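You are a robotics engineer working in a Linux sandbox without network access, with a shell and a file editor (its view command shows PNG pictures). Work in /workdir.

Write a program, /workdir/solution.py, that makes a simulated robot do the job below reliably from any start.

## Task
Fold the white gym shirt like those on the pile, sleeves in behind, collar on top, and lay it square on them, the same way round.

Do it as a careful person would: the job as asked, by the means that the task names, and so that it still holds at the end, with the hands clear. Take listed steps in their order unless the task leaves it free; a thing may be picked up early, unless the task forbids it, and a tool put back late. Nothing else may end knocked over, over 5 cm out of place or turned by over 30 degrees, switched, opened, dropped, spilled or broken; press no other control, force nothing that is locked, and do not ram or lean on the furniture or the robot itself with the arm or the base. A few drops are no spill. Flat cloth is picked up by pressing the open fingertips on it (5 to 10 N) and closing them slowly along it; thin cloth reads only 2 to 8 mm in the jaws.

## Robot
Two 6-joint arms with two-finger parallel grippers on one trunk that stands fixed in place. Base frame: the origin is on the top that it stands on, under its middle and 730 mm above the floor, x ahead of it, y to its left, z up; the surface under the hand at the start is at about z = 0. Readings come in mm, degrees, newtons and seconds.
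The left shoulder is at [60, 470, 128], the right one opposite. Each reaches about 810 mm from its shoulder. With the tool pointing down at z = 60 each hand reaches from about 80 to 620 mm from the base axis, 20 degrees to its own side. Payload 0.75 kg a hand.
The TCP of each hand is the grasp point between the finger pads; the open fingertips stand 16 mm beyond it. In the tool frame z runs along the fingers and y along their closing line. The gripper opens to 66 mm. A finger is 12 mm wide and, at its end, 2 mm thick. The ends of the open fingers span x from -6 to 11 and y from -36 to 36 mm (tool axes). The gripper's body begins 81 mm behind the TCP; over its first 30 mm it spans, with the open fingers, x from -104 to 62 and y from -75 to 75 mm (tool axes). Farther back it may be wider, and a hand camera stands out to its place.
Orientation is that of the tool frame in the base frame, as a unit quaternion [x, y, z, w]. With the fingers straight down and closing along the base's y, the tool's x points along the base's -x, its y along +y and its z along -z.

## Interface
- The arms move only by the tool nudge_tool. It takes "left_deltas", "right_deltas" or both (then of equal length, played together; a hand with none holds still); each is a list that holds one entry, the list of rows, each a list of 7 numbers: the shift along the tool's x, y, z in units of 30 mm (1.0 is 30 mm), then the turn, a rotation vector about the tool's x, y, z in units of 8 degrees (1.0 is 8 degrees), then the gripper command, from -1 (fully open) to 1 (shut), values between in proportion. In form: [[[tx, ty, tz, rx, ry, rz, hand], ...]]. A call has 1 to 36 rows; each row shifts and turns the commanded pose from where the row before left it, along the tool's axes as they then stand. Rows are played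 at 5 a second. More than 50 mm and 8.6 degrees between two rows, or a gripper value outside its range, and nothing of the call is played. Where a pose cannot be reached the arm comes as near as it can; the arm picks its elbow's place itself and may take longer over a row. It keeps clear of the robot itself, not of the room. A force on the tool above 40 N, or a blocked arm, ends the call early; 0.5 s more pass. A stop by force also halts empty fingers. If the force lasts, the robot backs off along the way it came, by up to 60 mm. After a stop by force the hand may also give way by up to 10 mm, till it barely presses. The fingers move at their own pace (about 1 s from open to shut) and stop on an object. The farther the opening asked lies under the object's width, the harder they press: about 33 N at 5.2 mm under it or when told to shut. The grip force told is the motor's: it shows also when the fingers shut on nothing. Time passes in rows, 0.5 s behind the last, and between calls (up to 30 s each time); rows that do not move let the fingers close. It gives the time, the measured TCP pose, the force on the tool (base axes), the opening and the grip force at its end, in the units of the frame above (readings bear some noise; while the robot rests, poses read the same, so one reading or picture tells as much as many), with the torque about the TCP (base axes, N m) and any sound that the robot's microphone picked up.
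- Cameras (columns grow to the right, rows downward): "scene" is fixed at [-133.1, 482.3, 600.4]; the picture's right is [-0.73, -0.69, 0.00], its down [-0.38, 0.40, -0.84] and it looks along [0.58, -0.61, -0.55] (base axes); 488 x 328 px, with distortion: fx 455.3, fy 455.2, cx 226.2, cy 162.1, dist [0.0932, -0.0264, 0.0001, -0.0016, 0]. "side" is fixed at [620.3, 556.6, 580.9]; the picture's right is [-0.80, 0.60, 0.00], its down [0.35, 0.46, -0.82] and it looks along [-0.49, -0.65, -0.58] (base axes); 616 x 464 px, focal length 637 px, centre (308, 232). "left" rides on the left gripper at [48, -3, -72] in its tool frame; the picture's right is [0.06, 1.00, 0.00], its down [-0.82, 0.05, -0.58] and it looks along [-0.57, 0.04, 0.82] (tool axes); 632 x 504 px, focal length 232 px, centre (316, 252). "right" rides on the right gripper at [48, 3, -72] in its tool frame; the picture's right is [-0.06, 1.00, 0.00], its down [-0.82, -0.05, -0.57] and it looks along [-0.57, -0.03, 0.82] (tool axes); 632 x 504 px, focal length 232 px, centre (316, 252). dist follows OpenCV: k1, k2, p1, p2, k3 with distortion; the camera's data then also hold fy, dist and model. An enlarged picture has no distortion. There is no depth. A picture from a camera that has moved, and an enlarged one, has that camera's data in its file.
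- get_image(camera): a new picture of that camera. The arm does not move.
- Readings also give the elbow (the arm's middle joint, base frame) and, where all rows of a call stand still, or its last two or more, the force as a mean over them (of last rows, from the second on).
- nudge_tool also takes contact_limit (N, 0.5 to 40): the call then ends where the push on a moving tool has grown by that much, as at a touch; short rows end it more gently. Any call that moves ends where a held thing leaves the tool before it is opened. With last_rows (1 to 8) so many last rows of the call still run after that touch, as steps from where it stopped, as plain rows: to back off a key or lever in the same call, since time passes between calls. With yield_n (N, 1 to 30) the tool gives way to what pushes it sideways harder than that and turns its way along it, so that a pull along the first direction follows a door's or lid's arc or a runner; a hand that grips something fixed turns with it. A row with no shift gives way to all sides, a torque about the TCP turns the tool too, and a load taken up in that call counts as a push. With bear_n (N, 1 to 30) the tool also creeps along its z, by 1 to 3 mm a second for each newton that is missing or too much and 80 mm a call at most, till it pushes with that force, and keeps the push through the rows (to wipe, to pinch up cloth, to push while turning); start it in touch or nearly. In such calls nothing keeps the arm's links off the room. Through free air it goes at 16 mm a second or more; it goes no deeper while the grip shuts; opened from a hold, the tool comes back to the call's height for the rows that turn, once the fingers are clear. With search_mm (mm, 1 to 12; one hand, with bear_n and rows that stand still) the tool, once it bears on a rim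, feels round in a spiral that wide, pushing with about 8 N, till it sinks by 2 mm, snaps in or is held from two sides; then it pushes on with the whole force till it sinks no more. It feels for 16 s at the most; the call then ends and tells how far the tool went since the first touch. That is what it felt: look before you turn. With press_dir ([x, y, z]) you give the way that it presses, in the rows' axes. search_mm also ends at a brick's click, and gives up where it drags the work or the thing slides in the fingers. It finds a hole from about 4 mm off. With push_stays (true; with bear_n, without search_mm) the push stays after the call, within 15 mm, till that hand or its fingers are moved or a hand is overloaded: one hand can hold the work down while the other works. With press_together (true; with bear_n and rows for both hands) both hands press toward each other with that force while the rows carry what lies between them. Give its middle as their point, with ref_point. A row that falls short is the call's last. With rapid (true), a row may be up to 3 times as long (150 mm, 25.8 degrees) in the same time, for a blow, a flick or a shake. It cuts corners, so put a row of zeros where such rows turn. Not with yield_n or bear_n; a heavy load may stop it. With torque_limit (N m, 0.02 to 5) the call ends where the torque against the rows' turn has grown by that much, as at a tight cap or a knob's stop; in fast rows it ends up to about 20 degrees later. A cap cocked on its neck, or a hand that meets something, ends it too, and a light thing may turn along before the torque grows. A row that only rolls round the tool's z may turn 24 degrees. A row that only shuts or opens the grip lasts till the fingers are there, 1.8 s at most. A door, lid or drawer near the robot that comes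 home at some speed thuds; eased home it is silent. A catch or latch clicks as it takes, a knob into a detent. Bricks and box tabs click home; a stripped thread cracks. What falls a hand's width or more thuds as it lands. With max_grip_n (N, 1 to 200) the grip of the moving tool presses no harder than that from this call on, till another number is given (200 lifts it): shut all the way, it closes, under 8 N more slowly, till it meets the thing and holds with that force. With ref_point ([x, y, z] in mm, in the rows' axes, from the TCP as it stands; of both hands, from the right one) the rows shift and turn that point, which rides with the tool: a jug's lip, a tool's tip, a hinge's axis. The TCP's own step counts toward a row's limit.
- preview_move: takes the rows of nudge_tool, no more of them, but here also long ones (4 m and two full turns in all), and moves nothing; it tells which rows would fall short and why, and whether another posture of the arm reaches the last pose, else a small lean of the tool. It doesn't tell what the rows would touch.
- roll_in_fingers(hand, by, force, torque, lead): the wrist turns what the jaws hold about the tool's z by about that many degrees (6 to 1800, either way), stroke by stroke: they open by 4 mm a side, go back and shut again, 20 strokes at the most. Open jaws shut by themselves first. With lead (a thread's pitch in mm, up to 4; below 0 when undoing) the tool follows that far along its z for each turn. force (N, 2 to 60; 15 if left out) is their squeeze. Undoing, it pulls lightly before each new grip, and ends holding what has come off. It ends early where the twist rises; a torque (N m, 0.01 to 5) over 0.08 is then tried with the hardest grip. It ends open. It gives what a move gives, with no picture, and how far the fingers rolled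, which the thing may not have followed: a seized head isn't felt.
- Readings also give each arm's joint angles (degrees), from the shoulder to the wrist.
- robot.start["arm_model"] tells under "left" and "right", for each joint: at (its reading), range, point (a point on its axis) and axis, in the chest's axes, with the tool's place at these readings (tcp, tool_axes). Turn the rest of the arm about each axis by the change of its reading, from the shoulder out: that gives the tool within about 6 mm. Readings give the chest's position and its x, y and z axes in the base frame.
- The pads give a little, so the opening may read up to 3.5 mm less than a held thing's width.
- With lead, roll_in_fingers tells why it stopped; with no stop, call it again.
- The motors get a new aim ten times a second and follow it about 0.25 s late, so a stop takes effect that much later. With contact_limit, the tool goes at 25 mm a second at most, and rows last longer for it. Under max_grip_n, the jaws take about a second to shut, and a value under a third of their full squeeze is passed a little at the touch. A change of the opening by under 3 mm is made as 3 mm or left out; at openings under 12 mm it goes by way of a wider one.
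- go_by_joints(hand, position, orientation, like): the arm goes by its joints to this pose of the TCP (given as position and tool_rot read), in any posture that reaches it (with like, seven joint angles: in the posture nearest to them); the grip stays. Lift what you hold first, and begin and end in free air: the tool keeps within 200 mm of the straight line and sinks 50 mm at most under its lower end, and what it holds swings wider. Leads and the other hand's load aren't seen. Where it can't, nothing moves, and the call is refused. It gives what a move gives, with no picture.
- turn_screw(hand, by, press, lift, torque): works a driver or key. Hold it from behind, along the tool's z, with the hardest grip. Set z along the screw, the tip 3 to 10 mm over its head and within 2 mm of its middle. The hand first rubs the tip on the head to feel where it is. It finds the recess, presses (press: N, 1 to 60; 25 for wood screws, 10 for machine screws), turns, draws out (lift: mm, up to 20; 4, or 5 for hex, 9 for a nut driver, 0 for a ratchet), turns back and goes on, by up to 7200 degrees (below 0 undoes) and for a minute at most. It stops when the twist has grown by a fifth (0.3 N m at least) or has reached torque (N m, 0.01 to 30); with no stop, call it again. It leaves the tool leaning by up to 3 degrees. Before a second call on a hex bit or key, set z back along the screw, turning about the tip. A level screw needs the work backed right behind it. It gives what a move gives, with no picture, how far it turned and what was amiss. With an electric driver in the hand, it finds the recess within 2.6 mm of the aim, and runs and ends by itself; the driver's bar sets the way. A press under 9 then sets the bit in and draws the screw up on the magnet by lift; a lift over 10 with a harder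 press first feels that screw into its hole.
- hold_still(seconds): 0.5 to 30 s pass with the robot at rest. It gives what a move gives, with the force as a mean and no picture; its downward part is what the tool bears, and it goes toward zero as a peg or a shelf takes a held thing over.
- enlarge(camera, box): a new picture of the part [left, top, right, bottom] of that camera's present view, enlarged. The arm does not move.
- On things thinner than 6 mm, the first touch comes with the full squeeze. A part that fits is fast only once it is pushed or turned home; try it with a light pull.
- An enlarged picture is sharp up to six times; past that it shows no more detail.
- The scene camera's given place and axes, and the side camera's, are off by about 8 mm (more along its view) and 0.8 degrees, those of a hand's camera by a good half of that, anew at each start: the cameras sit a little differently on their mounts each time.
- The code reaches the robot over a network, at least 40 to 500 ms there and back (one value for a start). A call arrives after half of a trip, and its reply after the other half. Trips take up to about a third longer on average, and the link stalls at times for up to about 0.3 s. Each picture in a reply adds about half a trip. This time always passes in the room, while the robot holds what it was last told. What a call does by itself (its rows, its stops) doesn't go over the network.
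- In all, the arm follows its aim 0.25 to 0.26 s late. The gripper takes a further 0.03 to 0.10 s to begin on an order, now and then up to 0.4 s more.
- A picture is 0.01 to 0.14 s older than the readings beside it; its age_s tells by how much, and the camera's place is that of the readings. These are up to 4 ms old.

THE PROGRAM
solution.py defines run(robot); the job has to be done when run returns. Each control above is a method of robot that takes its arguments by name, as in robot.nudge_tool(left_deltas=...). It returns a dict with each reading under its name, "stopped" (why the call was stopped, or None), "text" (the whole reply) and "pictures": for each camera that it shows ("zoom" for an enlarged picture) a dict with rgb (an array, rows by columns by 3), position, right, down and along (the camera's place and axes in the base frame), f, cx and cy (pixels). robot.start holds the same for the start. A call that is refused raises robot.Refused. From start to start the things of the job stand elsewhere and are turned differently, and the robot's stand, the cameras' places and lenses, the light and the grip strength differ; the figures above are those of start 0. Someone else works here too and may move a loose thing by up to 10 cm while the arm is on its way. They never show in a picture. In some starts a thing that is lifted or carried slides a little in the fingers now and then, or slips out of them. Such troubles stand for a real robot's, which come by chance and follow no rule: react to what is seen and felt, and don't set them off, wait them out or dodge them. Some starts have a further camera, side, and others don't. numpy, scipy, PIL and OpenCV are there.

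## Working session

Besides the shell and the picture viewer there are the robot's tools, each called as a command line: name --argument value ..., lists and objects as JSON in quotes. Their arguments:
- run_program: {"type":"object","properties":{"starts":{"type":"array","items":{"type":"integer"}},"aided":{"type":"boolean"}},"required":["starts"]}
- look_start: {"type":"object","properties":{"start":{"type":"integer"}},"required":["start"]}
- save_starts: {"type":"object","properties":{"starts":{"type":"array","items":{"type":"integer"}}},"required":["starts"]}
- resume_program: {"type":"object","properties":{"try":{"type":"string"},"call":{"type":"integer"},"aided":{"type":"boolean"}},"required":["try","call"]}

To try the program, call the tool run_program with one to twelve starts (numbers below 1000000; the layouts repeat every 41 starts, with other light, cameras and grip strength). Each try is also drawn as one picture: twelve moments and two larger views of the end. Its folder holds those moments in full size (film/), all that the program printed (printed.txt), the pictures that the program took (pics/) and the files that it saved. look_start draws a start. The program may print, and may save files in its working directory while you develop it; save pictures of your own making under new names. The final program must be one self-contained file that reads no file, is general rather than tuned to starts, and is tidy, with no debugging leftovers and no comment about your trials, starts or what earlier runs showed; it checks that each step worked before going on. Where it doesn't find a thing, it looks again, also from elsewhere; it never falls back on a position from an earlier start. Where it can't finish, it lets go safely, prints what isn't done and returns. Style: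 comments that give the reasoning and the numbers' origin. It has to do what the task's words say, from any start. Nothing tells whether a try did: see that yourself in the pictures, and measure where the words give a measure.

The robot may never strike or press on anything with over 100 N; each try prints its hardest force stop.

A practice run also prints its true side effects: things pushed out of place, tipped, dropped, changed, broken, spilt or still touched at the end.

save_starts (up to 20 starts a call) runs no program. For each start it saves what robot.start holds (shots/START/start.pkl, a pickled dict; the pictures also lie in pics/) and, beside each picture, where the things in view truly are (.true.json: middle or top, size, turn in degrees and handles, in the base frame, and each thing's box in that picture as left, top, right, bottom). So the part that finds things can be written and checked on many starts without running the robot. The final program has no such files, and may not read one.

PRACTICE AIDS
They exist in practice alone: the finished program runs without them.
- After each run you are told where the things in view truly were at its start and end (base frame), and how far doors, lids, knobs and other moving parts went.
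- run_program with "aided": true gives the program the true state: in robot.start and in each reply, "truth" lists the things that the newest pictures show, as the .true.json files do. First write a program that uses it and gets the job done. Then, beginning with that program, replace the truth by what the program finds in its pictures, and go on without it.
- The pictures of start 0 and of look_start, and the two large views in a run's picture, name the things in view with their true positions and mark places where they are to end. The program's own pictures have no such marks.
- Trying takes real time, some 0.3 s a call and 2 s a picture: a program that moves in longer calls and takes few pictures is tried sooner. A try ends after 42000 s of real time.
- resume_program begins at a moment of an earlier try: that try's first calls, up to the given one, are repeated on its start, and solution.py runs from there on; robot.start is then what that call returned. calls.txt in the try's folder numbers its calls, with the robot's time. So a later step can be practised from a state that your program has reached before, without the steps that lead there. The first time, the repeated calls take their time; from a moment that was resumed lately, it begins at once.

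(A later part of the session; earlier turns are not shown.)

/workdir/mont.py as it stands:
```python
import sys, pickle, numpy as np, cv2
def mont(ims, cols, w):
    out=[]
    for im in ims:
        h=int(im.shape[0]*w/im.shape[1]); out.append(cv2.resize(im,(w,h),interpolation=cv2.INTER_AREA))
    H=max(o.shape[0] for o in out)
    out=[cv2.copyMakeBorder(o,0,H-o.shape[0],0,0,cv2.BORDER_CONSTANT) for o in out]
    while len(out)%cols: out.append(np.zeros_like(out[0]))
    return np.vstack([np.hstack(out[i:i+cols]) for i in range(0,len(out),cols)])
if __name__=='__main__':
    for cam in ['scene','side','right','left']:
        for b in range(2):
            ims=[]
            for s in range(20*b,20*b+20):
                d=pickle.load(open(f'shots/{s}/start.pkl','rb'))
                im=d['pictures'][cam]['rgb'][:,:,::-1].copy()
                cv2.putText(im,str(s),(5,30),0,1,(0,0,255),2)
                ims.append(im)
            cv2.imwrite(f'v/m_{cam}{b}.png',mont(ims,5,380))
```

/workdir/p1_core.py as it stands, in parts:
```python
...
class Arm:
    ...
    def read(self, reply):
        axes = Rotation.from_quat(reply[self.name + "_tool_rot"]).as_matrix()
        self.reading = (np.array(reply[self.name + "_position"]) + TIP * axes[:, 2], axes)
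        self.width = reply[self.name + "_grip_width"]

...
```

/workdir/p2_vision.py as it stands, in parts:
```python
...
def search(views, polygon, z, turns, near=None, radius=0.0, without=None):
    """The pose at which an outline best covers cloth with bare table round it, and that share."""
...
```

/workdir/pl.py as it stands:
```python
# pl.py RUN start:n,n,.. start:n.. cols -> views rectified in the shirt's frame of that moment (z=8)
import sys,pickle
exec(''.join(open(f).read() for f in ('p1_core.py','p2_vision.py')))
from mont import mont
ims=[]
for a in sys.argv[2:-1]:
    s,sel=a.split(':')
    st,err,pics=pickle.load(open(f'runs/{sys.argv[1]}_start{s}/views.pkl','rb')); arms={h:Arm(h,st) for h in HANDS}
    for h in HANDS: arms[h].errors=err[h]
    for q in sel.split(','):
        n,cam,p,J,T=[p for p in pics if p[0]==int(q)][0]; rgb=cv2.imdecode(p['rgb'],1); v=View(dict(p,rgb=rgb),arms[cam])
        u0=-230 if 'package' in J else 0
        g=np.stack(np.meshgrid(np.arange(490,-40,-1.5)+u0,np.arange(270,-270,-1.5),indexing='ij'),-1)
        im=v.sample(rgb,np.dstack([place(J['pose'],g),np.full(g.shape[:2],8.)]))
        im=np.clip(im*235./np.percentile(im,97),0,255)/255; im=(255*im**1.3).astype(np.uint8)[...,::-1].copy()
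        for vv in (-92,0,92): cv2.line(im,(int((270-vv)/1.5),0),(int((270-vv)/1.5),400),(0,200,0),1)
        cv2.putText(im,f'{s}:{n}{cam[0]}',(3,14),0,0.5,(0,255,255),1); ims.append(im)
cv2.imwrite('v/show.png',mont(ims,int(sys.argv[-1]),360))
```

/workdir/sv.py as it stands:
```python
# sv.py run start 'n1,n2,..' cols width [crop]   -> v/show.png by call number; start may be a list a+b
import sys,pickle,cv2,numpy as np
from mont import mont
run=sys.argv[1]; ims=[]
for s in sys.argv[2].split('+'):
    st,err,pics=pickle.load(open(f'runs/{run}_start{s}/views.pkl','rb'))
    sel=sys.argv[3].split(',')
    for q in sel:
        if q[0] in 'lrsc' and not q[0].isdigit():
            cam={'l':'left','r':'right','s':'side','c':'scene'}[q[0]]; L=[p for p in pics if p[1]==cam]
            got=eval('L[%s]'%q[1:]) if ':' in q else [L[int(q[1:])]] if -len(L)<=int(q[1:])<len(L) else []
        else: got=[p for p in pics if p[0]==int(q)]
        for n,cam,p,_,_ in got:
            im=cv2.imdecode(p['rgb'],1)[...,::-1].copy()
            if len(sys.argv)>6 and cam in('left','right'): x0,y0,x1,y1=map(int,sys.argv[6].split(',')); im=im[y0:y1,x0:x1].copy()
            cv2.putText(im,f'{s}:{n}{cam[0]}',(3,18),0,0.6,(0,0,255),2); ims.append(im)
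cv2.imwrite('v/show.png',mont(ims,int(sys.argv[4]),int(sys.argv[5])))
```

```bash
cd /workdir; sed -n 90,215p runs/054_start593820/log.txt | cut -c1-200
```

```text
  #39 nudge_tool rows=6 {} t=56.2 (+2.8) wall=1276
      l tip [ 99.5 216.1  78.3] err [ 2.6 -5.5 10.2] rot [-1.2 -0.4  0.2] F [ 0.1 -1.1  2.7] w 42.1
      r tip [184.6 -89.8  87.7] err [ 0.8  5.2 19.9] rot [ 2.6 -0.3 -0.2] F [1.3 1.7 2.7] w 42.1
  #40 pic left
   hover left [-1.   0.3] 1.00
  #41 pic right
   hover right [-0.5  4.3] 1.00
  #42 nudge_tool rows=3 {} t=57.9 (+1.7) wall=1283
      l tip [ 96.9 220.4  13.2] err [-2.7 -1.3  0.1] rot [-0.1 -0.1 -0.7] F [ 0.  -1.1  2.5] w 42.1
      r tip [185.5 -91.3  13.3] err [-1.6 -0.4  0.3] rot [-0.  -0.1  0.5] F [-0.1  1.6  3.5] w 42.1
  #43 nudge_tool rows=5 {'bear_n': 7.0} t=59.5 (+1.6) wall=1328
      l tip [ 97.  220.6   1.4] err [  0.2   0.2 -11.7] rot [ 0. -0. -0.] F [-0.1 -1.5 10.5] w 42.1
      r tip [186.6 -91.   -0.3] err [  1.2   0.5 -13.6] rot [-0.2 -0.  -0. ] F [-0.5 -0.8 15.8] w 42.1
  #44 nudge_tool rows=6 {'bear_n': 7.0} t=61.4 (+1.9) wall=1506
      l tip [117.7 221.7   1.8] err [-0.3  1.9  1.9] rot [-0.1  0.  -0. ] F [-2.2  3.4  3.7] w 2.7
      r tip [204.3 -92.1  -0.4] err [-3.3 -0.8  1.3] rot [ 0.4  0.1 -0.1] F [-5.  -5.3 10.8] w 3.5
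PINCH {'left': 2.7, 'right': 3.5}
  #45 nudge_tool rows=10 {} t=64.0 (+2.6) wall=1746
      l tip [354.4 214.3  64.6] err [-1.8 -0.1 -3.4] rot [ 0.8  0.2 -0.2] F [-5.7  3.7 -1.5] w 2.7
      r tip [ 296.  -101.4   25.6] err [ 0.4 -3.1 -7.9] rot [-0.7 -0.3  0.1] F [-6.2 -6.5 -0.4] w 3.1
  #46 nudge_tool rows=2 {} t=65.1 (+1.1) wall=1829
      l tip [376.8 214.8  13.9] err [-1.4  0.9 -0.1] rot [ 0.1 -0.1  0.3] F [-7.1  2.9  0.7] w 2.7
      r tip [303.7 -98.7  13.9] err [-0.  -0.2 -0.1] rot [-0.1  0.2 -0.4] F [-6.9 -5.9  0.4] w 3.1
  #47 nudge_tool rows=15 {} t=70.0 (+4.9) wall=1971
      l tip [238.8 256.9 249.4] err [ 6.3 -0.4 -0.4] rot [ 0.2  1.  -0. ] F [ 2.9 -2.1  2.9] w 65.9
      r tip [272.2 -56.7 239.4] err [  5.8   3.7 -10.6] rot [-1.3  1.2  0.3] F [3.9 8.1 4.1] w 65.5
  #48 pic left
  #49 pic right
measure [ 342.  -117.5   88.4    0.     6.7   85.7   92.5  100.    95.1] -> [ 339.5 -126.2   90.1    6.7    7.    86.1   90.7  103.9   94.6] borne 1.00
stray left 0.0
stray right 0.0
  #50 nudge_tool rows=7 {} t=72.5 (+2.5) wall=1982
      r tip [ 141.5 -252.   291.3] err [-1.9  0.9  1.3] rot [ 1.2 -1.2 -0.3] F [1.2 4.4 3.6] w 65.5
  #51 pic right
pile [ 142.1 -262.9   -7.4] -> [ 142.2 -259.3   -8.4]
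slide [ 339.5 -126.2   90.1] -> [580.   0. 180.] {'left': array([405.,   0.]), 'right': array([75.,  0.])} 23
  #52 nudge_tool rows=16 {} t=76.8 (+4.3) wall=1995
      l tip [340.  274.2  78.9] err [ 1.2 -4.5  6.8] rot [-0.6 -0.8 -0. ] F [ 1.5 -0.9  2.4] w 20.3
      r tip [334.5 -52.5  81. ] err [-4.9 -1.4  9. ] rot [ 0.3 -0.3  0.6] F [0.6 1.1 2.6] w 19.9
  #53 pic left
   hover left [-0.5 -0.5] 1.00
  #54 pic right
   hover right [-2.9  0.1] 0.97
  #55 nudge_tool rows=3 {} t=78.5 (+1.7) wall=2004
      l tip [339.6 279.7  16.6] err [ 0.7  0.8 -0.4] rot [-0.3 -0.1 -0.3] F [ 0.7 -1.8  1.5] w 20.3
      r tip [339.4 -51.1  14.6] err [ 0.   0.1 -2.4] rot [ 0.1  0.2 -0.2] F [1.3 1.1 2.2] w 19.9
  #56 nudge_tool rows=5 {'bear_n': 5.0} t=80.2 (+1.7) wall=2055
      l tip [338.8 280.3   5.7] err [ -0.7   0.7 -10.8] rot [0.  0.  0.1] F [ 2.6 -1.5  2.6] w 20.3
      r tip [340.1 -50.5   0.5] err [  0.8   0.7 -14.1] rot [ 0. -0.  0.] F [0.9 2.2 2.2] w 19.9
  #57 nudge_tool rows=22 {'bear_n': 5.0} t=85.2 (+5.0) wall=2442
      l tip [171.1   3.1   0.5] err [ 3.1  3.1 -5.3] rot [ 0.3 -0.2  0.1] F [-0.8  8.3  7.4] w 20.3
      r tip [508.1  -4.    4.1] err [-3.9 -4.1  3.6] rot [-0.3 -0.1 -0.1] F [2.1 2.  3. ] w 19.9
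  #58 nudge_tool rows=12 {} t=88.3 (+3.1) wall=2487
      l tip [245.  160.6 239.1] err [ -3.7  -6.9 -10.7] rot [1.2 1.  0.1] F [ 2.1 -5.9  3.6] w 65.9
      r tip [ 255.2 -150.9  239.9] err [  4.3   5.  -10. ] rot [-0.3  0.6 -0. ] F [3.3 5.  2.4] w 65.5
  #59 pic left
  #60 pic right
measure [580.    0.  180.    6.7   7.   86.1  90.7 103.9  94.6] -> [576.6 -21.3 175.4  14.   10.1  88.2  89.8 105.1  92.9] borne 0.99
fold right [160.6 -62.    2. ] [567.5 -98.7  24. ] yaw -89 lean 20 roll 0 +0 slack 5 head 28
fold left [173.9  88.1   2. ] [580.   73.5  24. ] yaw 88 lean 28 roll 0 +20 slack 4 head 29
  #61 nudge_tool rows=7 {} t=91.2 (+2.9) wall=2495
      r tip [135.9 -86.1  80.9] err [ 0.1 -3.9 13.9] rot [ 0.7 -0.7 -0.4] F [0.3 1.8 3.1] w 39.8
      l tip [160.1 121.   72.5] err [6.6 0.6 9.1] rot [-1.1 -0.8  0.2] F [ 0.9 -1.2  2.4] w 39.8
  #62 pic right
   hover right [-2.3  1. ] 1.00
  #63 pic left
   hover left [-2.3 -2.2] 1.00
  #64 nudge_tool rows=3 {} t=92.9 (+1.7) wall=2507
      r tip [136.5 -66.2  11.1] err [-1.1 -3.4 -4.3] rot [-0.2 -0.1  0.4] F [-0.2 -2.2  1.5] w 39.8
      l tip [149.4  98.8   9.7] err [-2.2  6.6 -5. ] rot [0.6 0.2 0.1] F [-1.1  4.9  0.4] w 39.8
  #65 nudge_tool rows=5 {'bear_n': 7.0} t=94.6 (+1.7) wall=2582
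      r tip [137.1 -61.1   3.1] err [ 0.6  5.3 -8. ] rot [ 0.6 -0.1  0.1] F [-0.6 -7.9 10.2] w 39.8
      l tip [149.5  94.3   4.9] err [ 0.1 -4.5 -4.8] rot [-0.1 -0.3 -0.2] F [-0.7  9.3  8.1] w 39.8
  #66 nudge_tool rows=6 {'bear_n': 7.0} t=96.4 (+1.8) wall=2684
      r tip [154.4 -59.2   4. ] err [-2.7  3.2  2.1] rot [0.3 0.3 0.1] F [-3.6 -4.6  8.2] w 3.1
      l tip [167.1  91.1   3.8] err [-2.3 -1.6 -0. ] rot [-0.4  0.3 -0.1] F [-3.9 13.1 14.4] w 0.0
PINCH {'right': 3.1, 'left': 0.0}
  #67 nudge_tool rows=4 {} t=98.3 (+1.9) wall=2782
      l tip [167.6 110.6  42.4] err [ 0.7 -6.3 -9.8] rot [ 0.5  0.1 -0.1] F [ 1.7 -4.8 -2.5] w 26.1
  #68 nudge_tool rows=2 {} t=99.5 (+1.2) wall=2841
      l tip [155.9 122.1  63.9] err [2.5 1.8 0.8] rot [0.6 0.1 0.4] F [ 3.2 -4.1 -1.3] w 46.0
  #69 nudge_tool rows=3 {} t=100.9 (+1.4) wall=2895
      l tip [149.7  97.5  18.9] err [-1.9  5.3  4.2] rot [-0.3 -0.  -0.1] F [-1.1  4.1  1.2] w 46.0
  #70 nudge_tool rows=5 {'bear_n': 7.0} t=102.5 (+1.6) wall=2942
      l tip [149.6  92.1   7.3] err [ -0.2  -5.5 -11.4] rot [-0.2 -0.1  0. ] F [-0.5  5.4  1.4] w 46.0
  #71 nudge_tool rows=6 {'bear_n': 7.0} t=104.4 (+1.9) wall=3000
      l tip [171.1  85.9   3.9] err [-1.3 -4.4 -2.2] rot [-0.3 -0.2 -0.3] F [-4.4  8.   5.2] w 0.0
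PINCH {'left': 0.0}
  #72 nudge_tool rows=4 {} t=106.2 (+1.8) wall=3079
      l tip [172.3 109.5  44.7] err [ 1.8 -3.  -7.2] rot [ 0.4  0.2 -0. ] F [ 2.1 -4.5 -1.6] w 26.1
  #73 nudge_tool rows=2 {} t=107.2 (+1.0) wall=3113
      l tip [156.5 120.2  63.7] err [ 3.  -0.1  0.7] rot [0.1 0.2 0.3] F [ 1.9 -4.2 -1.2] w 51.9
  #74 nudge_tool rows=3 {} t=108.5 (+1.3) wall=3155
      l tip [147.7  97.9  20. ] err [-3.8  5.9  5.4] rot [ 0.1 -0.1  0.2] F [-0.8  4.2  1.6] w 51.9
  #75 nudge_tool rows=5 {'bear_n': 7.0} t=110.1 (+1.6) wall=3211
      l tip [147.8  92.1   8.6] err [ -0.   -6.  -11.2] rot [-0.3 -0.1 -0.5] F [-1.5  4.7  2.1] w 51.9
  #76 nudge_tool rows=6 {'bear_n': 7.0} t=112.0 (+1.9) wall=3284
      l tip [171.6  86.2   4. ] err [-2.  -3.8 -3.2] rot [-0.2 -0.   0. ] F [-1.7  4.1  2.1] w 0.0
PINCH {'left': 0.0}
  #77 nudge_tool rows=4 {} t=114.2 (+2.2) wall=3388
      l tip [172.  107.3  45.1] err [ 1.  -5.2 -7.2] rot [ 0.3  0.1 -0.1] F [ 1.3 -5.1 -1.9] w 26.1
  #78 nudge_tool rows=11 {} t=118.3 (+4.1) wall=3449
      r tip [ 248.1 -156.6  230.4] err [  0.5   1.6 -19.7] rot [-2.6  1.   0.1] F [ 0.9  0.6 -3.8] w 65.9
      l tip [245.3 170.1 249.6] err [-1.1  3.4 -0.4] rot [-0.   0.3 -0.4] F [-2.   2.2 -3.1] w 65.9
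  #79 pic right
  #80 pic left
measure [576.6 -21.3 175.4  14.   10.1  88.2  89.8 105.1  92.9] -> [578.  -19.5 176.2  18.   12.1  90.7  86.4 108.3  90. ] borne 0.98
AGAIN the cloth cannot be pinched
fold right [161.4 -62.3   2. ] [568.5 -93.4  24. ] yaw -89 lean 20 roll 0 +10 slack 12 head 28
fold left [172.5  81.7   2. ] [578.1  72.7  24. ] yaw 88 lean 28 roll 0 +10 slack 3 head 40
  #81 nudge_tool rows=7 {} t=121.5 (+3.2) wall=3458
      r tip [142.1 -76.9  83.8] err [ 5.2  5.9 16.9] rot [ 1.7 -1.  -0.6] F [0.4 1.2 2.5] w 40.2
      l tip [157.6 111.3  72.4] err [ 6.1 -2.3  9. ] rot [-0.6 -0.6  0.8] F [ 1.4 -0.1  3.5] w 40.2
  #82 pic right
   hover right [-2.5  1.2] 1.00
  #83 pic left
   hover left [-2.5 -3.6] 0.96
  #84 nudge_tool rows=3 {} t=123.3 (+1.8) wall=3467
      r tip [138.2 -65.3  15.2] err [-0.  -2.1 -0.2] rot [-0.1  0.   0. ] F [ 0.8 -0.1  3.1] w 40.2
      l tip [145.8  90.1  11.7] err [-4.1  5.9 -3.1] rot [ 0.4  0.2 -0.2] F [-0.2  3.9  0.8] w 40.2
  #85 nudge_tool rows=5 {'bear_n': 7.0} t=124.9 (+1.6) wall=3504
      r tip [138.6 -62.8   3. ] err [  0.4   2.6 -12.2] rot [0.1 0.  0.3] F [-2.  -8.2 10.9] w 40.2
      l tip [146.1  85.2   4.9] err [ 0.3 -4.9 -6.8] rot [-0.2 -0.1  0. ] F [-0.6 13.1 13.9] w 40.2
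  #86 nudge_tool rows=6 {'bear_n': 7.0} t=126.7 (+1.8) wall=3589
      r tip [155.1 -61.2   3.4] err [-3.5  2.7  1.5] rot [ 0.7 -0.3  0.4] F [-3.1 -4.8  8. ] w 4.3
      l tip [161.5  81.5   3.9] err [-4.5 -2.3  0.1] rot [-0.2  0.2 -0.5] F [-6.  11.3 11.5] w 0.0
```

```bash
cd /workdir; python3 pl.py 054 593820:59,60,63,80,83,103,123,162 4; cp v/show.png v/a.png; python3 sv.py 054 593820 63,83,103,144 2 632; cp v/show.png v/b.png; grep -h -A1 "^fold right.*24\. \]" runs/04[247]_start*/log.txt runs/054_start*/log.txt | grep "fold left" | awk '{print}' | cut -c1-120 | head -70
```

```text
fold left [172.3  82.    2. ] [581.6  73.8  24. ] yaw 89 lean 20 roll 0 +20 slack 5 head 43
fold left [168.4  86.5   2. ] [572.3  84.1  24. ] yaw 89 lean 20 roll 0 +20 slack 11 head 43
fold left [171.7  91.7   2. ] [574.  82.  24.] yaw 89 lean 20 roll 0 +20 slack 9 head 43
fold left [168.2  82.9   2. ] [573.7  69.7  24. ] yaw 89 lean 20 roll 0 +20 slack 8 head 43
fold left [167.1  79.9   2. ] [580.1  65.9  24. ] yaw 104 lean 21 roll 0 +10 slack 9 head 51
fold left [173.2  84.8   2. ] [577.2  71.2  24. ] yaw 89 lean 20 roll 0 +20 slack 7 head 43
fold left [165.9  87.8   2. ] [572.9  80.3  24. ] yaw 89 lean 20 roll 0 +20 slack 10 head 43
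fold left [164.9  90.3   2. ] [573.2  75.   24. ] yaw 89 lean 20 roll 0 +20 slack 10 head 43
fold left [173.5  83.7   2. ] [584.6  66.6  24. ] yaw 104 lean 21 roll 0 +10 slack 6 head 51
fold left [167.4  84.1   2. ] [568.2  66.8  24. ] yaw 89 lean 20 roll 0 +20 slack 10 head 43
fold left [174.7  91.    2. ] [580.1  75.7  24. ] yaw 89 lean 20 roll 0 +20 slack 5 head 43
fold left [175.5  84.5   2. ] [583.6  62.1  24. ] yaw 104 lean 21 roll 0 +10 slack 5 head 51
fold left [167.6  84.5   2. ] [578.5  71.1  24. ] yaw 89 lean 20 roll 0 +20 slack 4 head 43
fold left [171.8  84.9   2. ] [576.   68.1  24. ] yaw 89 lean 20 roll 0 +20 slack 6 head 43
fold left [170.2  87.4   2. ] [574.3  73.9  24. ] yaw 89 lean 20 roll 0 +20 slack 10 head 43
fold left [165.   88.9   2. ] [578.7  89.7  24. ] yaw 89 lean 20 roll 0 +20 slack 8 head 43
fold left [173.   85.5   2. ] [579.   72.3  24. ] yaw 89 lean 20 roll 0 +20 slack 5 head 43
fold left [195.  121.6   2. ] [592.8  74.9  24. ] yaw 104 lean 21 roll 0 +20 slack 7 head 43
fold left [168.5  83.3   2. ] [574.9  68.7  24. ] yaw 89 lean 20 roll 0 +20 slack 6 head 43
fold left [171.6  86.4   2. ] [584.9  73.9  24. ] yaw 89 lean 20 roll 0 +20 slack 2 head 43
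fold left [176.3  83.8   2. ] [578.4  66.9  24. ] yaw 89 lean 20 roll 0 +20 slack 4 head 43
fold left [169.6  85.1   2. ] [574.8  73.1  24. ] yaw 89 lean 20 roll 0 +20 slack 10 head 43
fold left [173.4  74.1   2. ] [585.4  68.2  24. ] yaw 104 lean 21 roll 0 +10 slack 8 head 51
fold left [173.4  87.6   2. ] [582.2  79.2  24. ] yaw 88 lean 28 roll 0 +10 slack 5 head 40
fold left [170.8  86.3   2. ] [574.4  71.2  24. ] yaw 89 lean 20 roll 0 +20 slack 7 head 43
fold left [165.   85.7   2. ] [573.2  73.9  24. ] yaw 89 lean 20 roll 0 +20 slack 10 head 43
fold left [173.1  94.3   2. ] [573.6  78.5  24. ] yaw 89 lean 20 roll 0 +20 slack 9 head 43
fold left [171.5  77.8   2. ] [581.1  69.7  24. ] yaw 89 lean 20 roll 0 +20 slack 5 head 43
fold left [169.1  82.2   2. ] [574.4  60.7  24. ] yaw 89 lean 20 roll 0 +20 slack 4 head 43
fold left [180.1  80.7   2. ] [586.6  66.6  24. ] yaw 88 lean 28 roll 0 +20 slack 4 head 29
fold left [165.2  85.2   2. ] [574.4  78.   24. ] yaw 89 lean 20 roll 0 +20 slack 10 head 43
fold left [170.6  77.2   2. ] [567.2  61.7  24. ] yaw 88 lean 28 roll 0 +10 slack 5 head 40
fold left [170.8  87.6   2. ] [569.3  83.9  24. ] yaw 89 lean 20 roll 0 +10 slack 6 head 52
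fold left [167.2  81.3   2. ] [568.5  67.9  24. ] yaw 89 lean 20 roll 0 +20 slack 11 head 43
fold left [176.4  83.8   2. ] [579.   68.2  24. ] yaw 89 lean 20 roll 0 +20 slack 4 head 43
fold left [167.6  83.1   2. ] [572.   74.5  24. ] yaw 89 lean 20 roll 0 +20 slack 10 head 43
fold left [188.4 123.5   2. ] [585.9  81.   24. ] yaw 88 lean 35 roll 0 +20 slack 3 head 17
fold left [191.5 120.2   2. ] [587.4  81.   24. ] yaw 88 lean 35 roll 0 +20 slack 3 head 17
fold left [175.   80.6   2. ] [580.1  69.8  24. ] yaw 89 lean 20 roll 0 +20 slack 4 head 43
fold left [198.1 164.    2. ] [594.6 106.9  24. ] yaw 104 lean 21 roll 0 +10 slack 7 head 51
fold left [172.   95.7   2. ] [576.1  75.4  24. ] yaw 89 lean 20 roll 0 +20 slack 8 head 43
fold left [176.9  87.7   2. ] [587.   77.8  24. ] yaw 104 lean 21 roll 0 +10 slack 8 head 51
fold left [159.1  84.4   2. ] [560.   80.6  24. ] yaw 89 lean 20 roll 0 +10 slack 10 head 52
fold left [173.9  88.1   2. ] [580.   73.5  24. ] yaw 88 lean 28 roll 0 +20 slack 4 head 29
fold left [172.5  81.7   2. ] [578.1  72.7  24. ] yaw 88 lean 28 roll 0 +10 slack 3 head 40
fold left [173.6  80.2   2. ] [579.6  72.3  24. ] yaw 88 lean 28 roll 0 +20 slack 5 head 29
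fold left [175.4  87.1   2. ] [578.9  72.3  24. ] yaw 88 lean 28 roll 0 +20 slack 5 head 29
fold left [177.9  86.8   2. ] [580.2  70.2  24. ] yaw 88 lean 28 roll 0 +20 slack 5 head 29
fold left [165.9  86.9   2. ] [572.3  79.5  24. ] yaw 89 lean 20 roll 0 +20 slack 10 head 43
fold left [163.9  85.7   2. ] [570.1  72.3  24. ] yaw 89 lean 20 roll 0 +20 slack 10 head 43
fold left [177.5  86.6   2. ] [579.8  73.6  24. ] yaw 89 lean 20 roll 0 +20 slack 6 head 43
fold left [172.   81.8   2. ] [580.9  67.3  24. ] yaw 104 lean 21 roll 0 +10 slack 9 head 51
```

View /workdir/v/a.png

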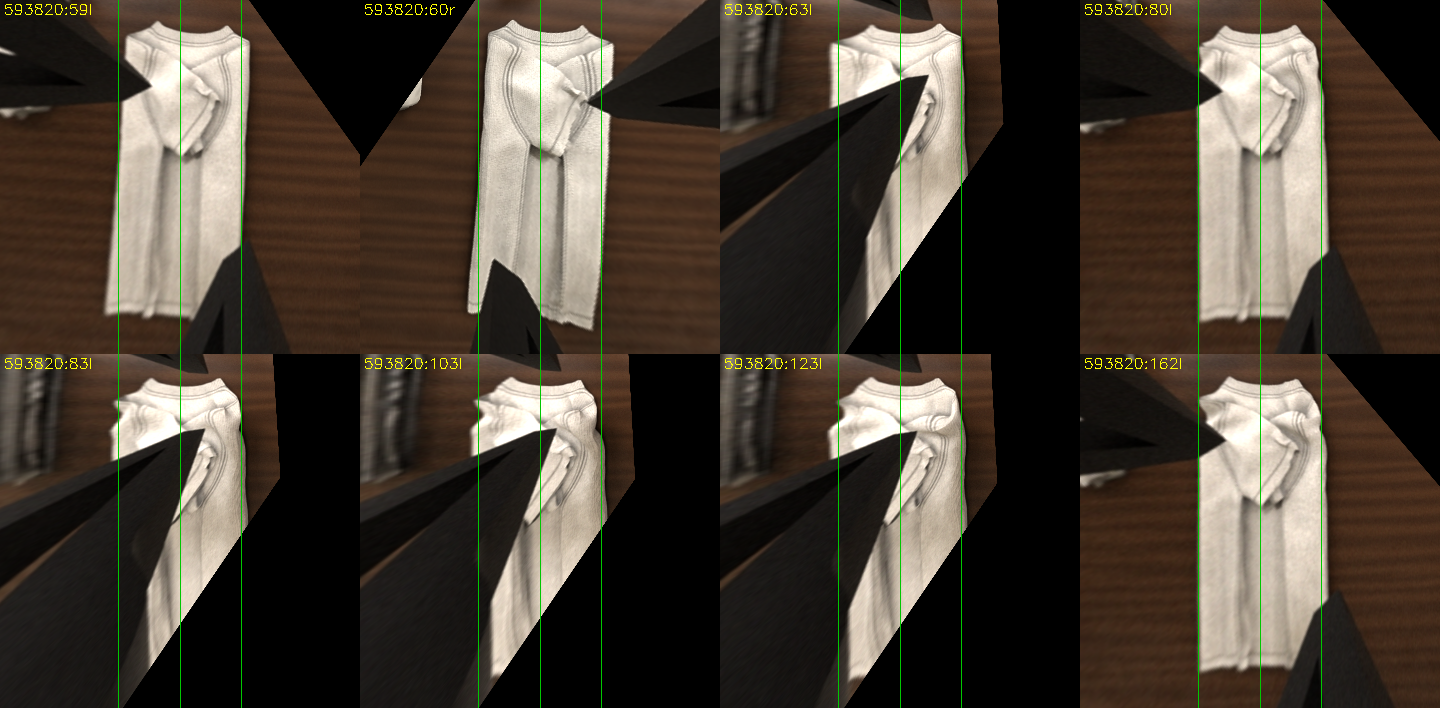

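View /workdir/v/b.png

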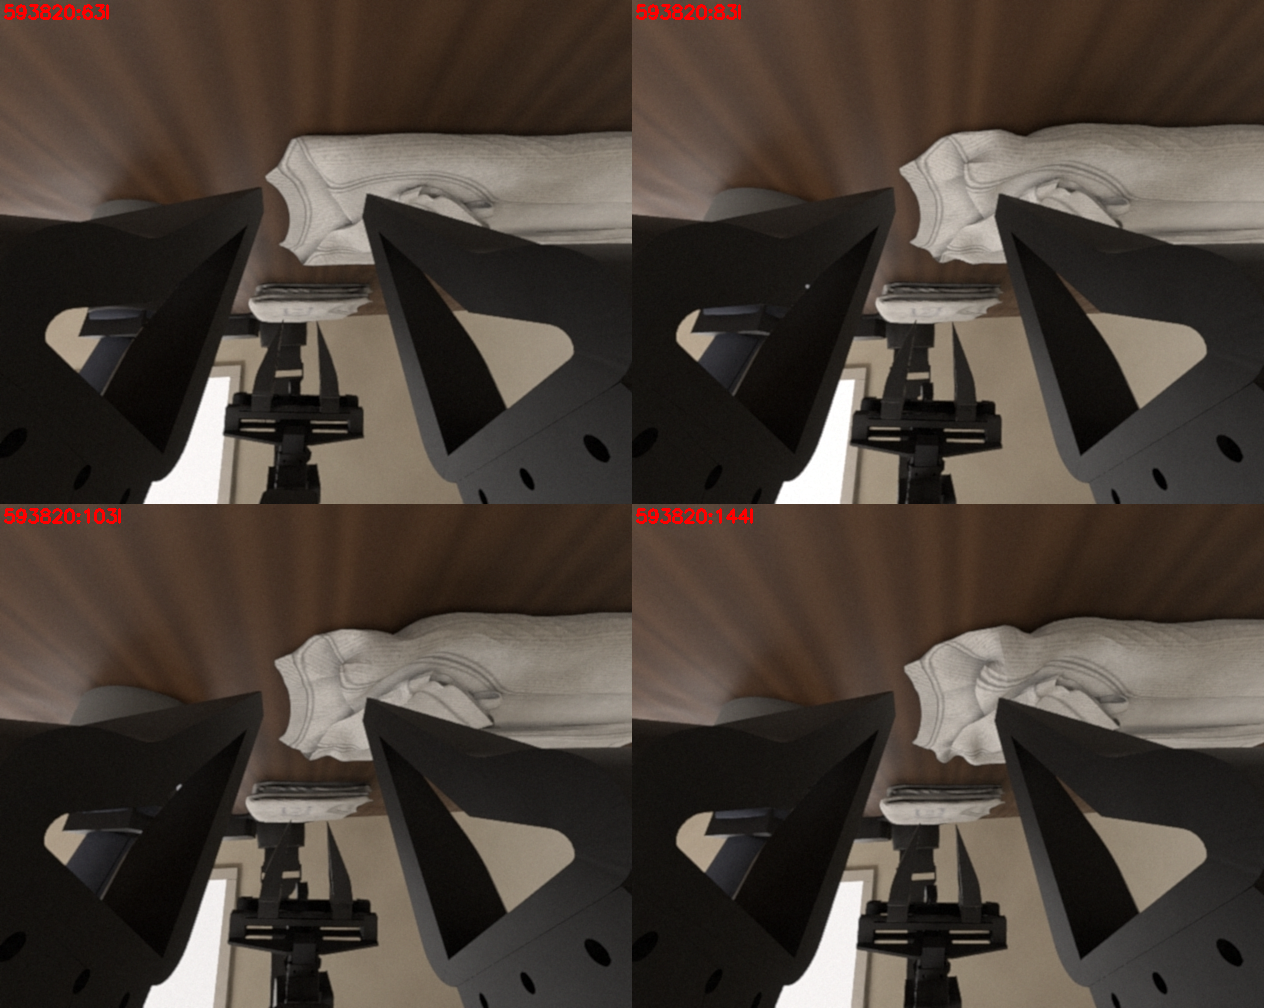

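```bash
cd /workdir; cat > t15.py <<'E'
import re,glob,sys,collections
T=collections.defaultdict(list)
for f in sorted(glob.glob('runs/0[2-9]*_start*/log.txt')):
    run=f.split('/')[1]
    if int(run[:3])<int(sys.argv[1]): continue
    pend={}
    for l in open(f):
        m=re.match(r'fold (\w+) \[([^\]]*)\] \[([^\]]*)\] yaw (\S+) lean (\S+) roll (\S+) \+(\S+)',l)
        if m:
            a=list(map(float,m.group(2).split())); b=list(map(float,m.group(3).split()))
            kind='collar' if b[2]>20 else 'far' if a[0]>b[0] else 'near'
            pend[m.group(1)]=(kind,m.group(1),int(m.group(5)),int(m.group(4)))
        if l.startswith('PINCH'):
            w=eval(l[6:])
            for h in list(pend):
                if h in w: T[pend[h][:3]].append((w[h],run)); 
            pend={}
for k in sorted(T):
    w=[x for x,_ in T[k]]
    print(k,len(w),'mean %.1f'%(sum(w)/len(w)),'low:',[(x,r[:3]+'/'+r[9:]) for x,r in T[k] if x<2.0], 'all' if len(w)<14 else '', w if len(w)<14 else '')
E
python3 t15.py 24; grep -n "def plan_hands" -A48 p3_plan.py; grep -n "def fold_track" -A32 p3_plan.py
```

```text
('collar', 'left', 10) 1 mean 2.5 low: [] all [2.5]
('collar', 'left', 20) 53 mean 3.6 low: []  
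('collar', 'left', 21) 14 mean 3.7 low: []  
('collar', 'left', 28) 20 mean 2.2 low: [(0.2, '024/788'), (1.9, '046/482713'), (0.0, '054/593820'), (0.0, '054/593820'), (0.0, '054/593820'), (0.0, '054/593820'), (0.0, '054/593820')]  
('collar', 'left', 35) 4 mean 1.4 low: [(0.0, '054/188796'), (0.0, '054/188796')] all [2.4, 3.1, 0.0, 0.0]
('collar', 'right', 3) 1 mean 2.1 low: [] all [2.1]
('collar', 'right', 10) 4 mean 3.8 low: [] all [3.6, 4.3, 3.4, 3.7]
('collar', 'right', 11) 1 mean 2.0 low: [] all [2.0]
('collar', 'right', 19) 5 mean 3.4 low: [] all [3.6, 3.8, 3.2, 3.2, 3.3]
('collar', 'right', 20) 68 mean 3.3 low: [(0.0, '024/516'), (1.9, '024/788'), (1.9, '024/788'), (1.8, '044/775007'), (0.4, '054/593820'), (0.0, '054/593820'), (1.7, '054/751172')]  
('collar', 'right', 27) 8 mean 2.7 low: [(0.0, '042/73774')] all [3.0, 2.7, 3.1, 3.6, 0.0, 2.7, 3.2, 3.6]
('collar', 'right', 28) 2 mean 0.0 low: [(0.0, '046/482713'), (0.0, '046/482713')] all [0.0, 0.0]
('collar', 'right', 30) 1 mean 4.3 low: [] all [4.3]
('collar', 'right', 35) 2 mean 2.4 low: [] all [2.8, 2.0]
('far', 'left', 9) 19 mean 2.7 low: []  
('far', 'left', 10) 23 mean 2.8 low: [(1.5, '024/837')]  
('far', 'left', 19) 41 mean 2.4 low: [(0.0, '039/500501'), (0.0, '039/500501'), (1.9, '044/199707'), (1.9, '044/53579'), (1.3, '047/349936')]  
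('far', 'left', 27) 4 mean 2.4 low: [] all [2.6, 2.3, 2.3, 2.2]
('far', 'left', 35) 1 mean 2.3 low: [] all [2.3]
('far', 'right', 0) 5 mean 3.6 low: [] all [4.3, 4.4, 3.2, 3.1, 3.1]
('far', 'right', 4) 1 mean 3.1 low: [] all [3.1]
('far', 'right', 10) 6 mean 3.6 low: [] all [3.6, 3.6, 4.6, 3.2, 2.9, 3.4]
('far', 'right', 11) 71 mean 3.7 low: [(0.0, '039/500501')]  
('far', 'right', 12) 1 mean 4.2 low: [] all [4.2]
('far', 'right', 19) 1 mean 2.6 low: [] all [2.6]
('far', 'right', 20) 3 mean 3.3 low: [] all [2.7, 3.9, 3.3]
('near', 'left', 0) 6 mean 3.4 low: [] all [4.0, 2.7, 2.2, 4.3, 3.9, 3.5]
('near', 'left', 4) 75 mean 3.1 low: []  
('near', 'left', 12) 3 mean 3.4 low: [] all [3.1, 3.5, 3.7]
('near', 'right', 0) 6 mean 4.0 low: [] all [4.7, 3.4, 3.9, 4.7, 3.5, 3.6]
('near', 'right', 4) 76 mean 3.7 low: []  
('near', 'right', 11) 3 mean 4.0 low: [] all [4.1, 3.3, 4.7]
119:def plan_hands(arms, table, outward, arc, track):
120-    """For each hand how to hold it in a fold whose pinch closes about along the bearing outward.
121-
122-    A hold is (axes at the pinch, roll, added lean); track(hand, hold, shares) gives its steps. That
123-    one is chosen which is nearest to upright, square and fully rolled while in reach and clear."""
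124-    turns = [(arc.roll, 0), (arc.roll / 2, 0), (0, 0)] if arc.roll else [(0, 0), (0, 10), (0, 20)]
125-    options = {hand: [] for hand in arms}
126-    for hand, arm in arms.items():
127-        for side, skew, lean, turn in product((90, -90), (0, -15, 15, -30, 30), (0, 10, 20, 28, 35), turns):
128-            yaw = outward + side + skew
129-            hold = (tool(yaw, lean), *turn)
130-            steps = track(hand, hold, np.linspace(0, 1, 5))
131-            away = abs(wrap(yaw - bearing(steps[0][0] - arm.shoulder)))
132-            if away < 140:
133-                pinch = (steps[0][0] + at_height(heading(outward) * arc.jaws / 2, 0), *steps[0][1:])
134-                steps = [backed(pinch, ABOVE), pinch, *steps, backed(steps[-1], 45)]
135-                cost = (skew / arc.skew) ** 2 + (lean / 25) ** 2 + (arc.roll - turn[0]) / 9 + (turn[1] / 14) ** 2
136-                options[hand].append((cost + strain(arm, table, steps) + beyond(away, 90, 60), hold, steps))
137-        options[hand] = sorted(options[hand], key=lambda option: option[0])[:25]
138-
139-    def total(choice):
140-        gap = min(map(hand_gap, choice[0][2], choice[1][2])) if len(choice) > 1 else np.inf
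141-        return sum(option[0] for option in choice) + beyond(-gap, -30, 8)
142-
143-    return {hand: option[1] for hand, option in zip(arms, min(product(*options.values()), key=total))}
144-
145-
146-class Arc(NamedTuple):
147-    """How an edge is turned over."""
148-    jaws: float     # opening at the pinch
149-    dip: float      # tilt at the pinch: the outer finger stands on the table, the inner on cloth
150-    skew: float     # about how far the jaws may be out of square with the edge
151-    rise: float     # height, as a share of a half circle's
152-    rows: int
153-    roll: float     # how far the fingers roll to point back at the fold
154-    low: float      # height at which the edge is let go
155-    spread: float   # how far the hands part
156-    sweep: float    # how far both swing toward the left hand at the top
157-
158-
159-def fold_track(grip, landing, hold, outward, arc, side, shares):
160-    """Steps that turn a pinched edge over like a page, for the left hand (side 1) or the right (-1).
161-
162-    The arc is slackened on the way up and down, where a taut flap would drag the rest along."""
163-    axes, roll, lean = hold
164-    grip, landing = at_height(grip, CLOTH_Z), at_height(landing, arc.low)
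165-    sideways = at_height(heading(outward - 90), 0)
166-    steps = []
167-    for share in shares:
159:def fold_track(grip, landing, hold, outward, arc, side, shares):
160-    """Steps that turn a pinched edge over like a page, for the left hand (side 1) or the right (-1).
161-
162-    The arc is slackened on the way up and down, where a taut flap would drag the rest along."""
163-    axes, roll, lean = hold
164-    grip, landing = at_height(grip, CLOTH_Z), at_height(landing, arc.low)
165-    sideways = at_height(heading(outward - 90), 0)
166-    steps = []
167-    for share in shares:
168-        angle = np.pi * share
169-        radius = 1 - (0.08 if share < 0.5 else 0.05) * abs(np.sin(2 * angle))
170-        tip = grip + (landing - grip) * (1 - radius * np.cos(angle)) / 2
171-        tip += sideways * (side * arc.spread / 2 * min(3 * share, 1)
172-                           + arc.sweep * np.interp(share, (0.1, 0.55, 0.7, 0.97), (0, 1, 1, 0)))
173-        tip[2] += arc.rise * np.linalg.norm(landing - grip) / 2 * radius * np.sin(angle)
174-        leaned = axes @ rot_y(-lean * min(1.5 * share, 1))
175-        steps.append((tip, tipped(leaned, outward, roll * share - arc.dip * (1 - share)), 0.0))
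176-    return steps
177-
178-
179-def view_step(arm, centre, swing=0.0, yaw=None, height=250.0):
180-    """Where a hand looks at a point of the table from its own side, over its fingers.
181-
182-    The camera sees freely from 12 degrees behind the fingers' line to 34 ahead of it."""
183-    out = np.asarray(centre[:2]) - arm.shoulder[:2]
184-    yaw = (bearing(out) if yaw is None else yaw) + swing
185-    back = np.clip(np.linalg.norm(out) - 230, 60, 190)
186-    while True:
187-        tip = at_height(centre - back * heading(yaw), height)
188-        lean = np.clip(np.degrees(np.arctan2(back + 60, height + 80)) - 20, 0, 35)
189-        if arm.slack(tip, tool(yaw, lean)) > 3 or back > 400:
190-            return tip, tool(yaw, lean), OPEN
191-        back += 15
```

```bash
cd /workdir; python3 sv.py 054 779808+603935 93,100,102,104,108,112 3 480; grep -h -A1 "^PINCH {'right': [0-9.]*}" runs/04[2-9]_start*/log.txt runs/05*_start*/log.txt | grep -c PINCH; cat > t16.py <<'E'
import re,glob,sys
for f in sorted(glob.glob('runs/0[2-9]*_start*/log.txt')):
    run=f.split('/')[1]
    if int(run[:3])<int(sys.argv[1]): continue
    L=open(f).read().split('\n'); 
    b=[i for i,l in enumerate(L) if l.startswith('beside')]
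    if not b: continue
    out=[]
    for i in range(b[-1],len(L)):
        if L[i].startswith('PINCH'):
            z=[re.search(r'tip \[([^\]]*)\].*F \[([^\]]*)\]',L[j]) for j in (i-5,i-3,i-1)]
            out.append('w %.1f z %s Fz %s'%(eval(L[i][6:])['right'],[m.group(1).split()[2] for m in z if m],[m.group(2).split()[2] for m in z if m]))
    print(run,out)
E
python3 t16.py 42
```

```text
72
042_start156187 ["w 2.9 z ['24.2', '8.2', '2.3'] Fz ['2.2', '3.7', '9.8']"]
042_start214815 ["w 3.8 z ['21.6', '5.6', '1.6'] Fz ['2.4', '2.', '10.3']"]
042_start335362 ["w 3.9 z ['21.3', '5.7', '1.9'] Fz ['2.6', '3.2', '10.1']"]
042_start338673 ["w 3.9 z ['21.2', '4.7', '-0.1'] Fz ['3.1', '2.9', '12.7']"]
042_start347270 ["w 3.4 z ['22.2', '6.1', '2.2'] Fz ['2.1', '2.1', '10.8']"]
042_start43057 ["w 3.3 z ['21.5', '5.9', '5.2'] Fz ['3.1', '4.7', '9.8']"]
042_start485770 ["w 3.0 z ['23.', '6.8', '2.3'] Fz ['2.3', '2.', '13.6']"]
042_start503581 ["w 3.4 z ['24.4', '9.3', '4.9'] Fz ['1.9', '2.8', '10.5']"]
042_start629648 ["w 4.2 z ['22.7', '8.3', '4.8'] Fz ['1.5', '3.5', '14.']"]
042_start634292 ["w 3.8 z ['22.4', '6.1', '3.2'] Fz ['2.', '2.5', '10.7']"]
042_start716192 ["w 3.3 z ['21.2', '5.5', '1.8'] Fz ['2.7', '2.1', '11.9']"]
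042_start73774 ["w 3.6 z ['22.1', '6.5', '4.'] Fz ['2.5', '3.5', '10.8']"]
044_start112366 ["w 3.5 z ['25.5', '9.2', '3.5'] Fz ['2.5', '2.2', '10.2']"]
044_start199707 ["w 3.2 z ['21.5', '6.7', '3.8'] Fz ['2.2', '3.4', '9.']"]
044_start355583 ["w 3.8 z ['24.3', '8.3', '6.1'] Fz ['2.4', '3.4', '8.8']"]
044_start4709 ["w 3.5 z ['25.1', '9.7', '0.4'] Fz ['3.', '2.2', '8.2']"]
044_start503581 ["w 3.4 z ['23.8', '8.9', '5.1'] Fz ['2.7', '2.1', '13.6']"]
044_start505439 ["w 3.6 z ['19.3', '4.9', '3.2'] Fz ['3.', '3.7', '9.2']"]
044_start53579 ["w 3.6 z ['21.8', '5.4', '1.'] Fz ['2.6', '3.1', '10.2']", "w 0.0 z ['69.8', '58.3', '44.5'] Fz ['2.3', '2.6', '5.1']", "w 0.0 z ['62.3', '51.2', '43.5'] Fz ['2.9', '3.', '12.6']", "w 4.3 z ['63.1', '52.1', '44.'] Fz ['2.7', '2.7', '12.9']"]
044_start629648 ["w 3.6 z ['22.3', '7.2', '4.3'] Fz ['3.6', '2.7', '10.3']"]
044_start635908 ["w 3.7 z ['21.7', '6.7', '6.'] Fz ['2.6', '5.', '9.5']"]
044_start655741 ["w 3.6 z ['20.9', '4.8', '1.3'] Fz ['2.3', '2.7', '11.3']"]
044_start775007 ["w 2.9 z ['22.6', '6.2', '-1.9'] Fz ['2.9', '2.1', '9.']"]
044_start792035 ["w 3.7 z ['20.6', '4.7', '1.6'] Fz ['2.2', '1.6', '11.7']"]
046_start211732 ["w 3.6 z ['21.2', '5.9', '4.2'] Fz ['2.1', '3.4', '9.6']"]
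046_start335595 ["w 3.5 z ['21.8', '6.', '2.4'] Fz ['2.3', '2.7', '12.9']", "w 3.5 z ['55.9', '43.5', '32.6'] Fz ['2.3', '7.4', '3.1']", "w 3.5 z ['63.6', '49.1', '44.7'] Fz ['2.1', '3.', '11.2']"]
046_start347270 ["w 4.0 z ['22.7', '6.6', '2.4'] Fz ['2.3', '3.', '10.9']"]
046_start40007 ["w 3.4 z ['21.4', '6.9', '2.4'] Fz ['3.', '4.2', '10.5']"]
046_start43057 ["w 3.3 z ['21.8', '6.1', '5.'] Fz ['3.1', '3.8', '9.']"]
046_start505439 ["w 4.0 z ['19.1', '4.1', '3.2'] Fz ['2.4', '4.', '9.']"]
046_start626596 ["w 3.9 z ['21.5', '5.9', '2.1'] Fz ['1.6', '2.4', '10.2']"]
046_start629648 ["w 3.6 z ['21.2', '6.9', '4.7'] Fz ['2.', '3.6', '10.2']"]
046_start713140 ["w 3.8 z ['21.2', '5.', '0.8'] Fz ['2.', '3.6', '10.9']", "w 4.2 z ['57.1', '44.7', '43.7'] Fz ['2.5', '5.6', '9.6']"]
047_start349936 ["w 3.2 z ['25.7', '10.6', '3.5'] Fz ['2.3', '2.7', '9.5']"]
047_start465544 ["w 3.4 z ['22.5', '6.6', '4.6'] Fz ['2.9', '3.1', '8.']"]
047_start476792 ["w 4.8 z ['22.', '6.', '3.9'] Fz ['2.5', '1.8', '8.9']"]
047_start523431 ["w 3.5 z ['23.4', '7.7', '-0.3'] Fz ['2.', '3.3', '11.3']"]
047_start531311 ["w 3.7 z ['21.', '5.1', '0.1'] Fz ['1.6', '2.2', '10.2']"]
047_start582045 ["w 3.2 z ['22.7', '7.2', '2.5'] Fz ['2.2', '2.2', '10.1']"]
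047_start613582 ["w 3.4 z ['19.6', '4.5', '1.1'] Fz ['3.5', '3.3', '10.5']"]
047_start692555 ["w 3.8 z ['21.2', '5.1', '0.4'] Fz ['2.4', '2.7', '8.8']"]
047_start747893 ["w 3.6 z ['20.7', '5.4', '2.1'] Fz ['2.2', '2.4', '10.5']"]
047_start770944 ["w 3.8 z ['22.', '6.3', '3.9'] Fz ['2.6', '2.1', '10.1']"]
047_start831077 ["w 3.3 z ['20.4', '5.2', '4.2'] Fz ['2.4', '4.3', '11.']"]
047_start88074 ["w 3.4 z ['25.8', '9.4', '5.4'] Fz ['2.6', '3.2', '10.4']"]
054_start188796 ["w 4.2 z ['21.3', '6.2', '2.7'] Fz ['2.4', '2.6', '12.1']"]
054_start298336 ["w 3.8 z ['21.4', '5.4', '2.4'] Fz ['2.', '3.3', '10.7']"]
054_start404376 ["w 4.4 z ['21.8', '6.3', '2.6'] Fz ['2.9', '2.', '9.2']"]
054_start447529 ["w 3.1 z ['22.5', '6.1', '2.1'] Fz ['1.9', '3.1', '11.']"]
054_start515160 ["w 3.0 z ['23.4', '7.2', '3.6'] Fz ['2.', '2.', '12.3']"]
054_start517430 ["w 4.0 z ['20.9', '5.2', '2.6'] Fz ['1.7', '3.3', '11.2']"]
054_start603935 ["w 3.0 z ['21.1', '5.3', '-0.2'] Fz ['3.1', '2.7', '10.5']"]
054_start653028 ["w 6.2 z ['21.1', '5.9', '4.9'] Fz ['1.5', '4.', '10.1']"]
054_start659094 ["w 3.7 z ['22.4', '8.7', '5.6'] Fz ['2.', '5.7', '9.8']"]
054_start751172 ["w 3.1 z ['21.6', '7.1', '3.1'] Fz ['2.4', '2.5', '10.8']"]
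054_start779808 ["w 2.2 z ['28.8', '10.9', '1.5'] Fz ['2.5', '1.8', '7.1']"]
```

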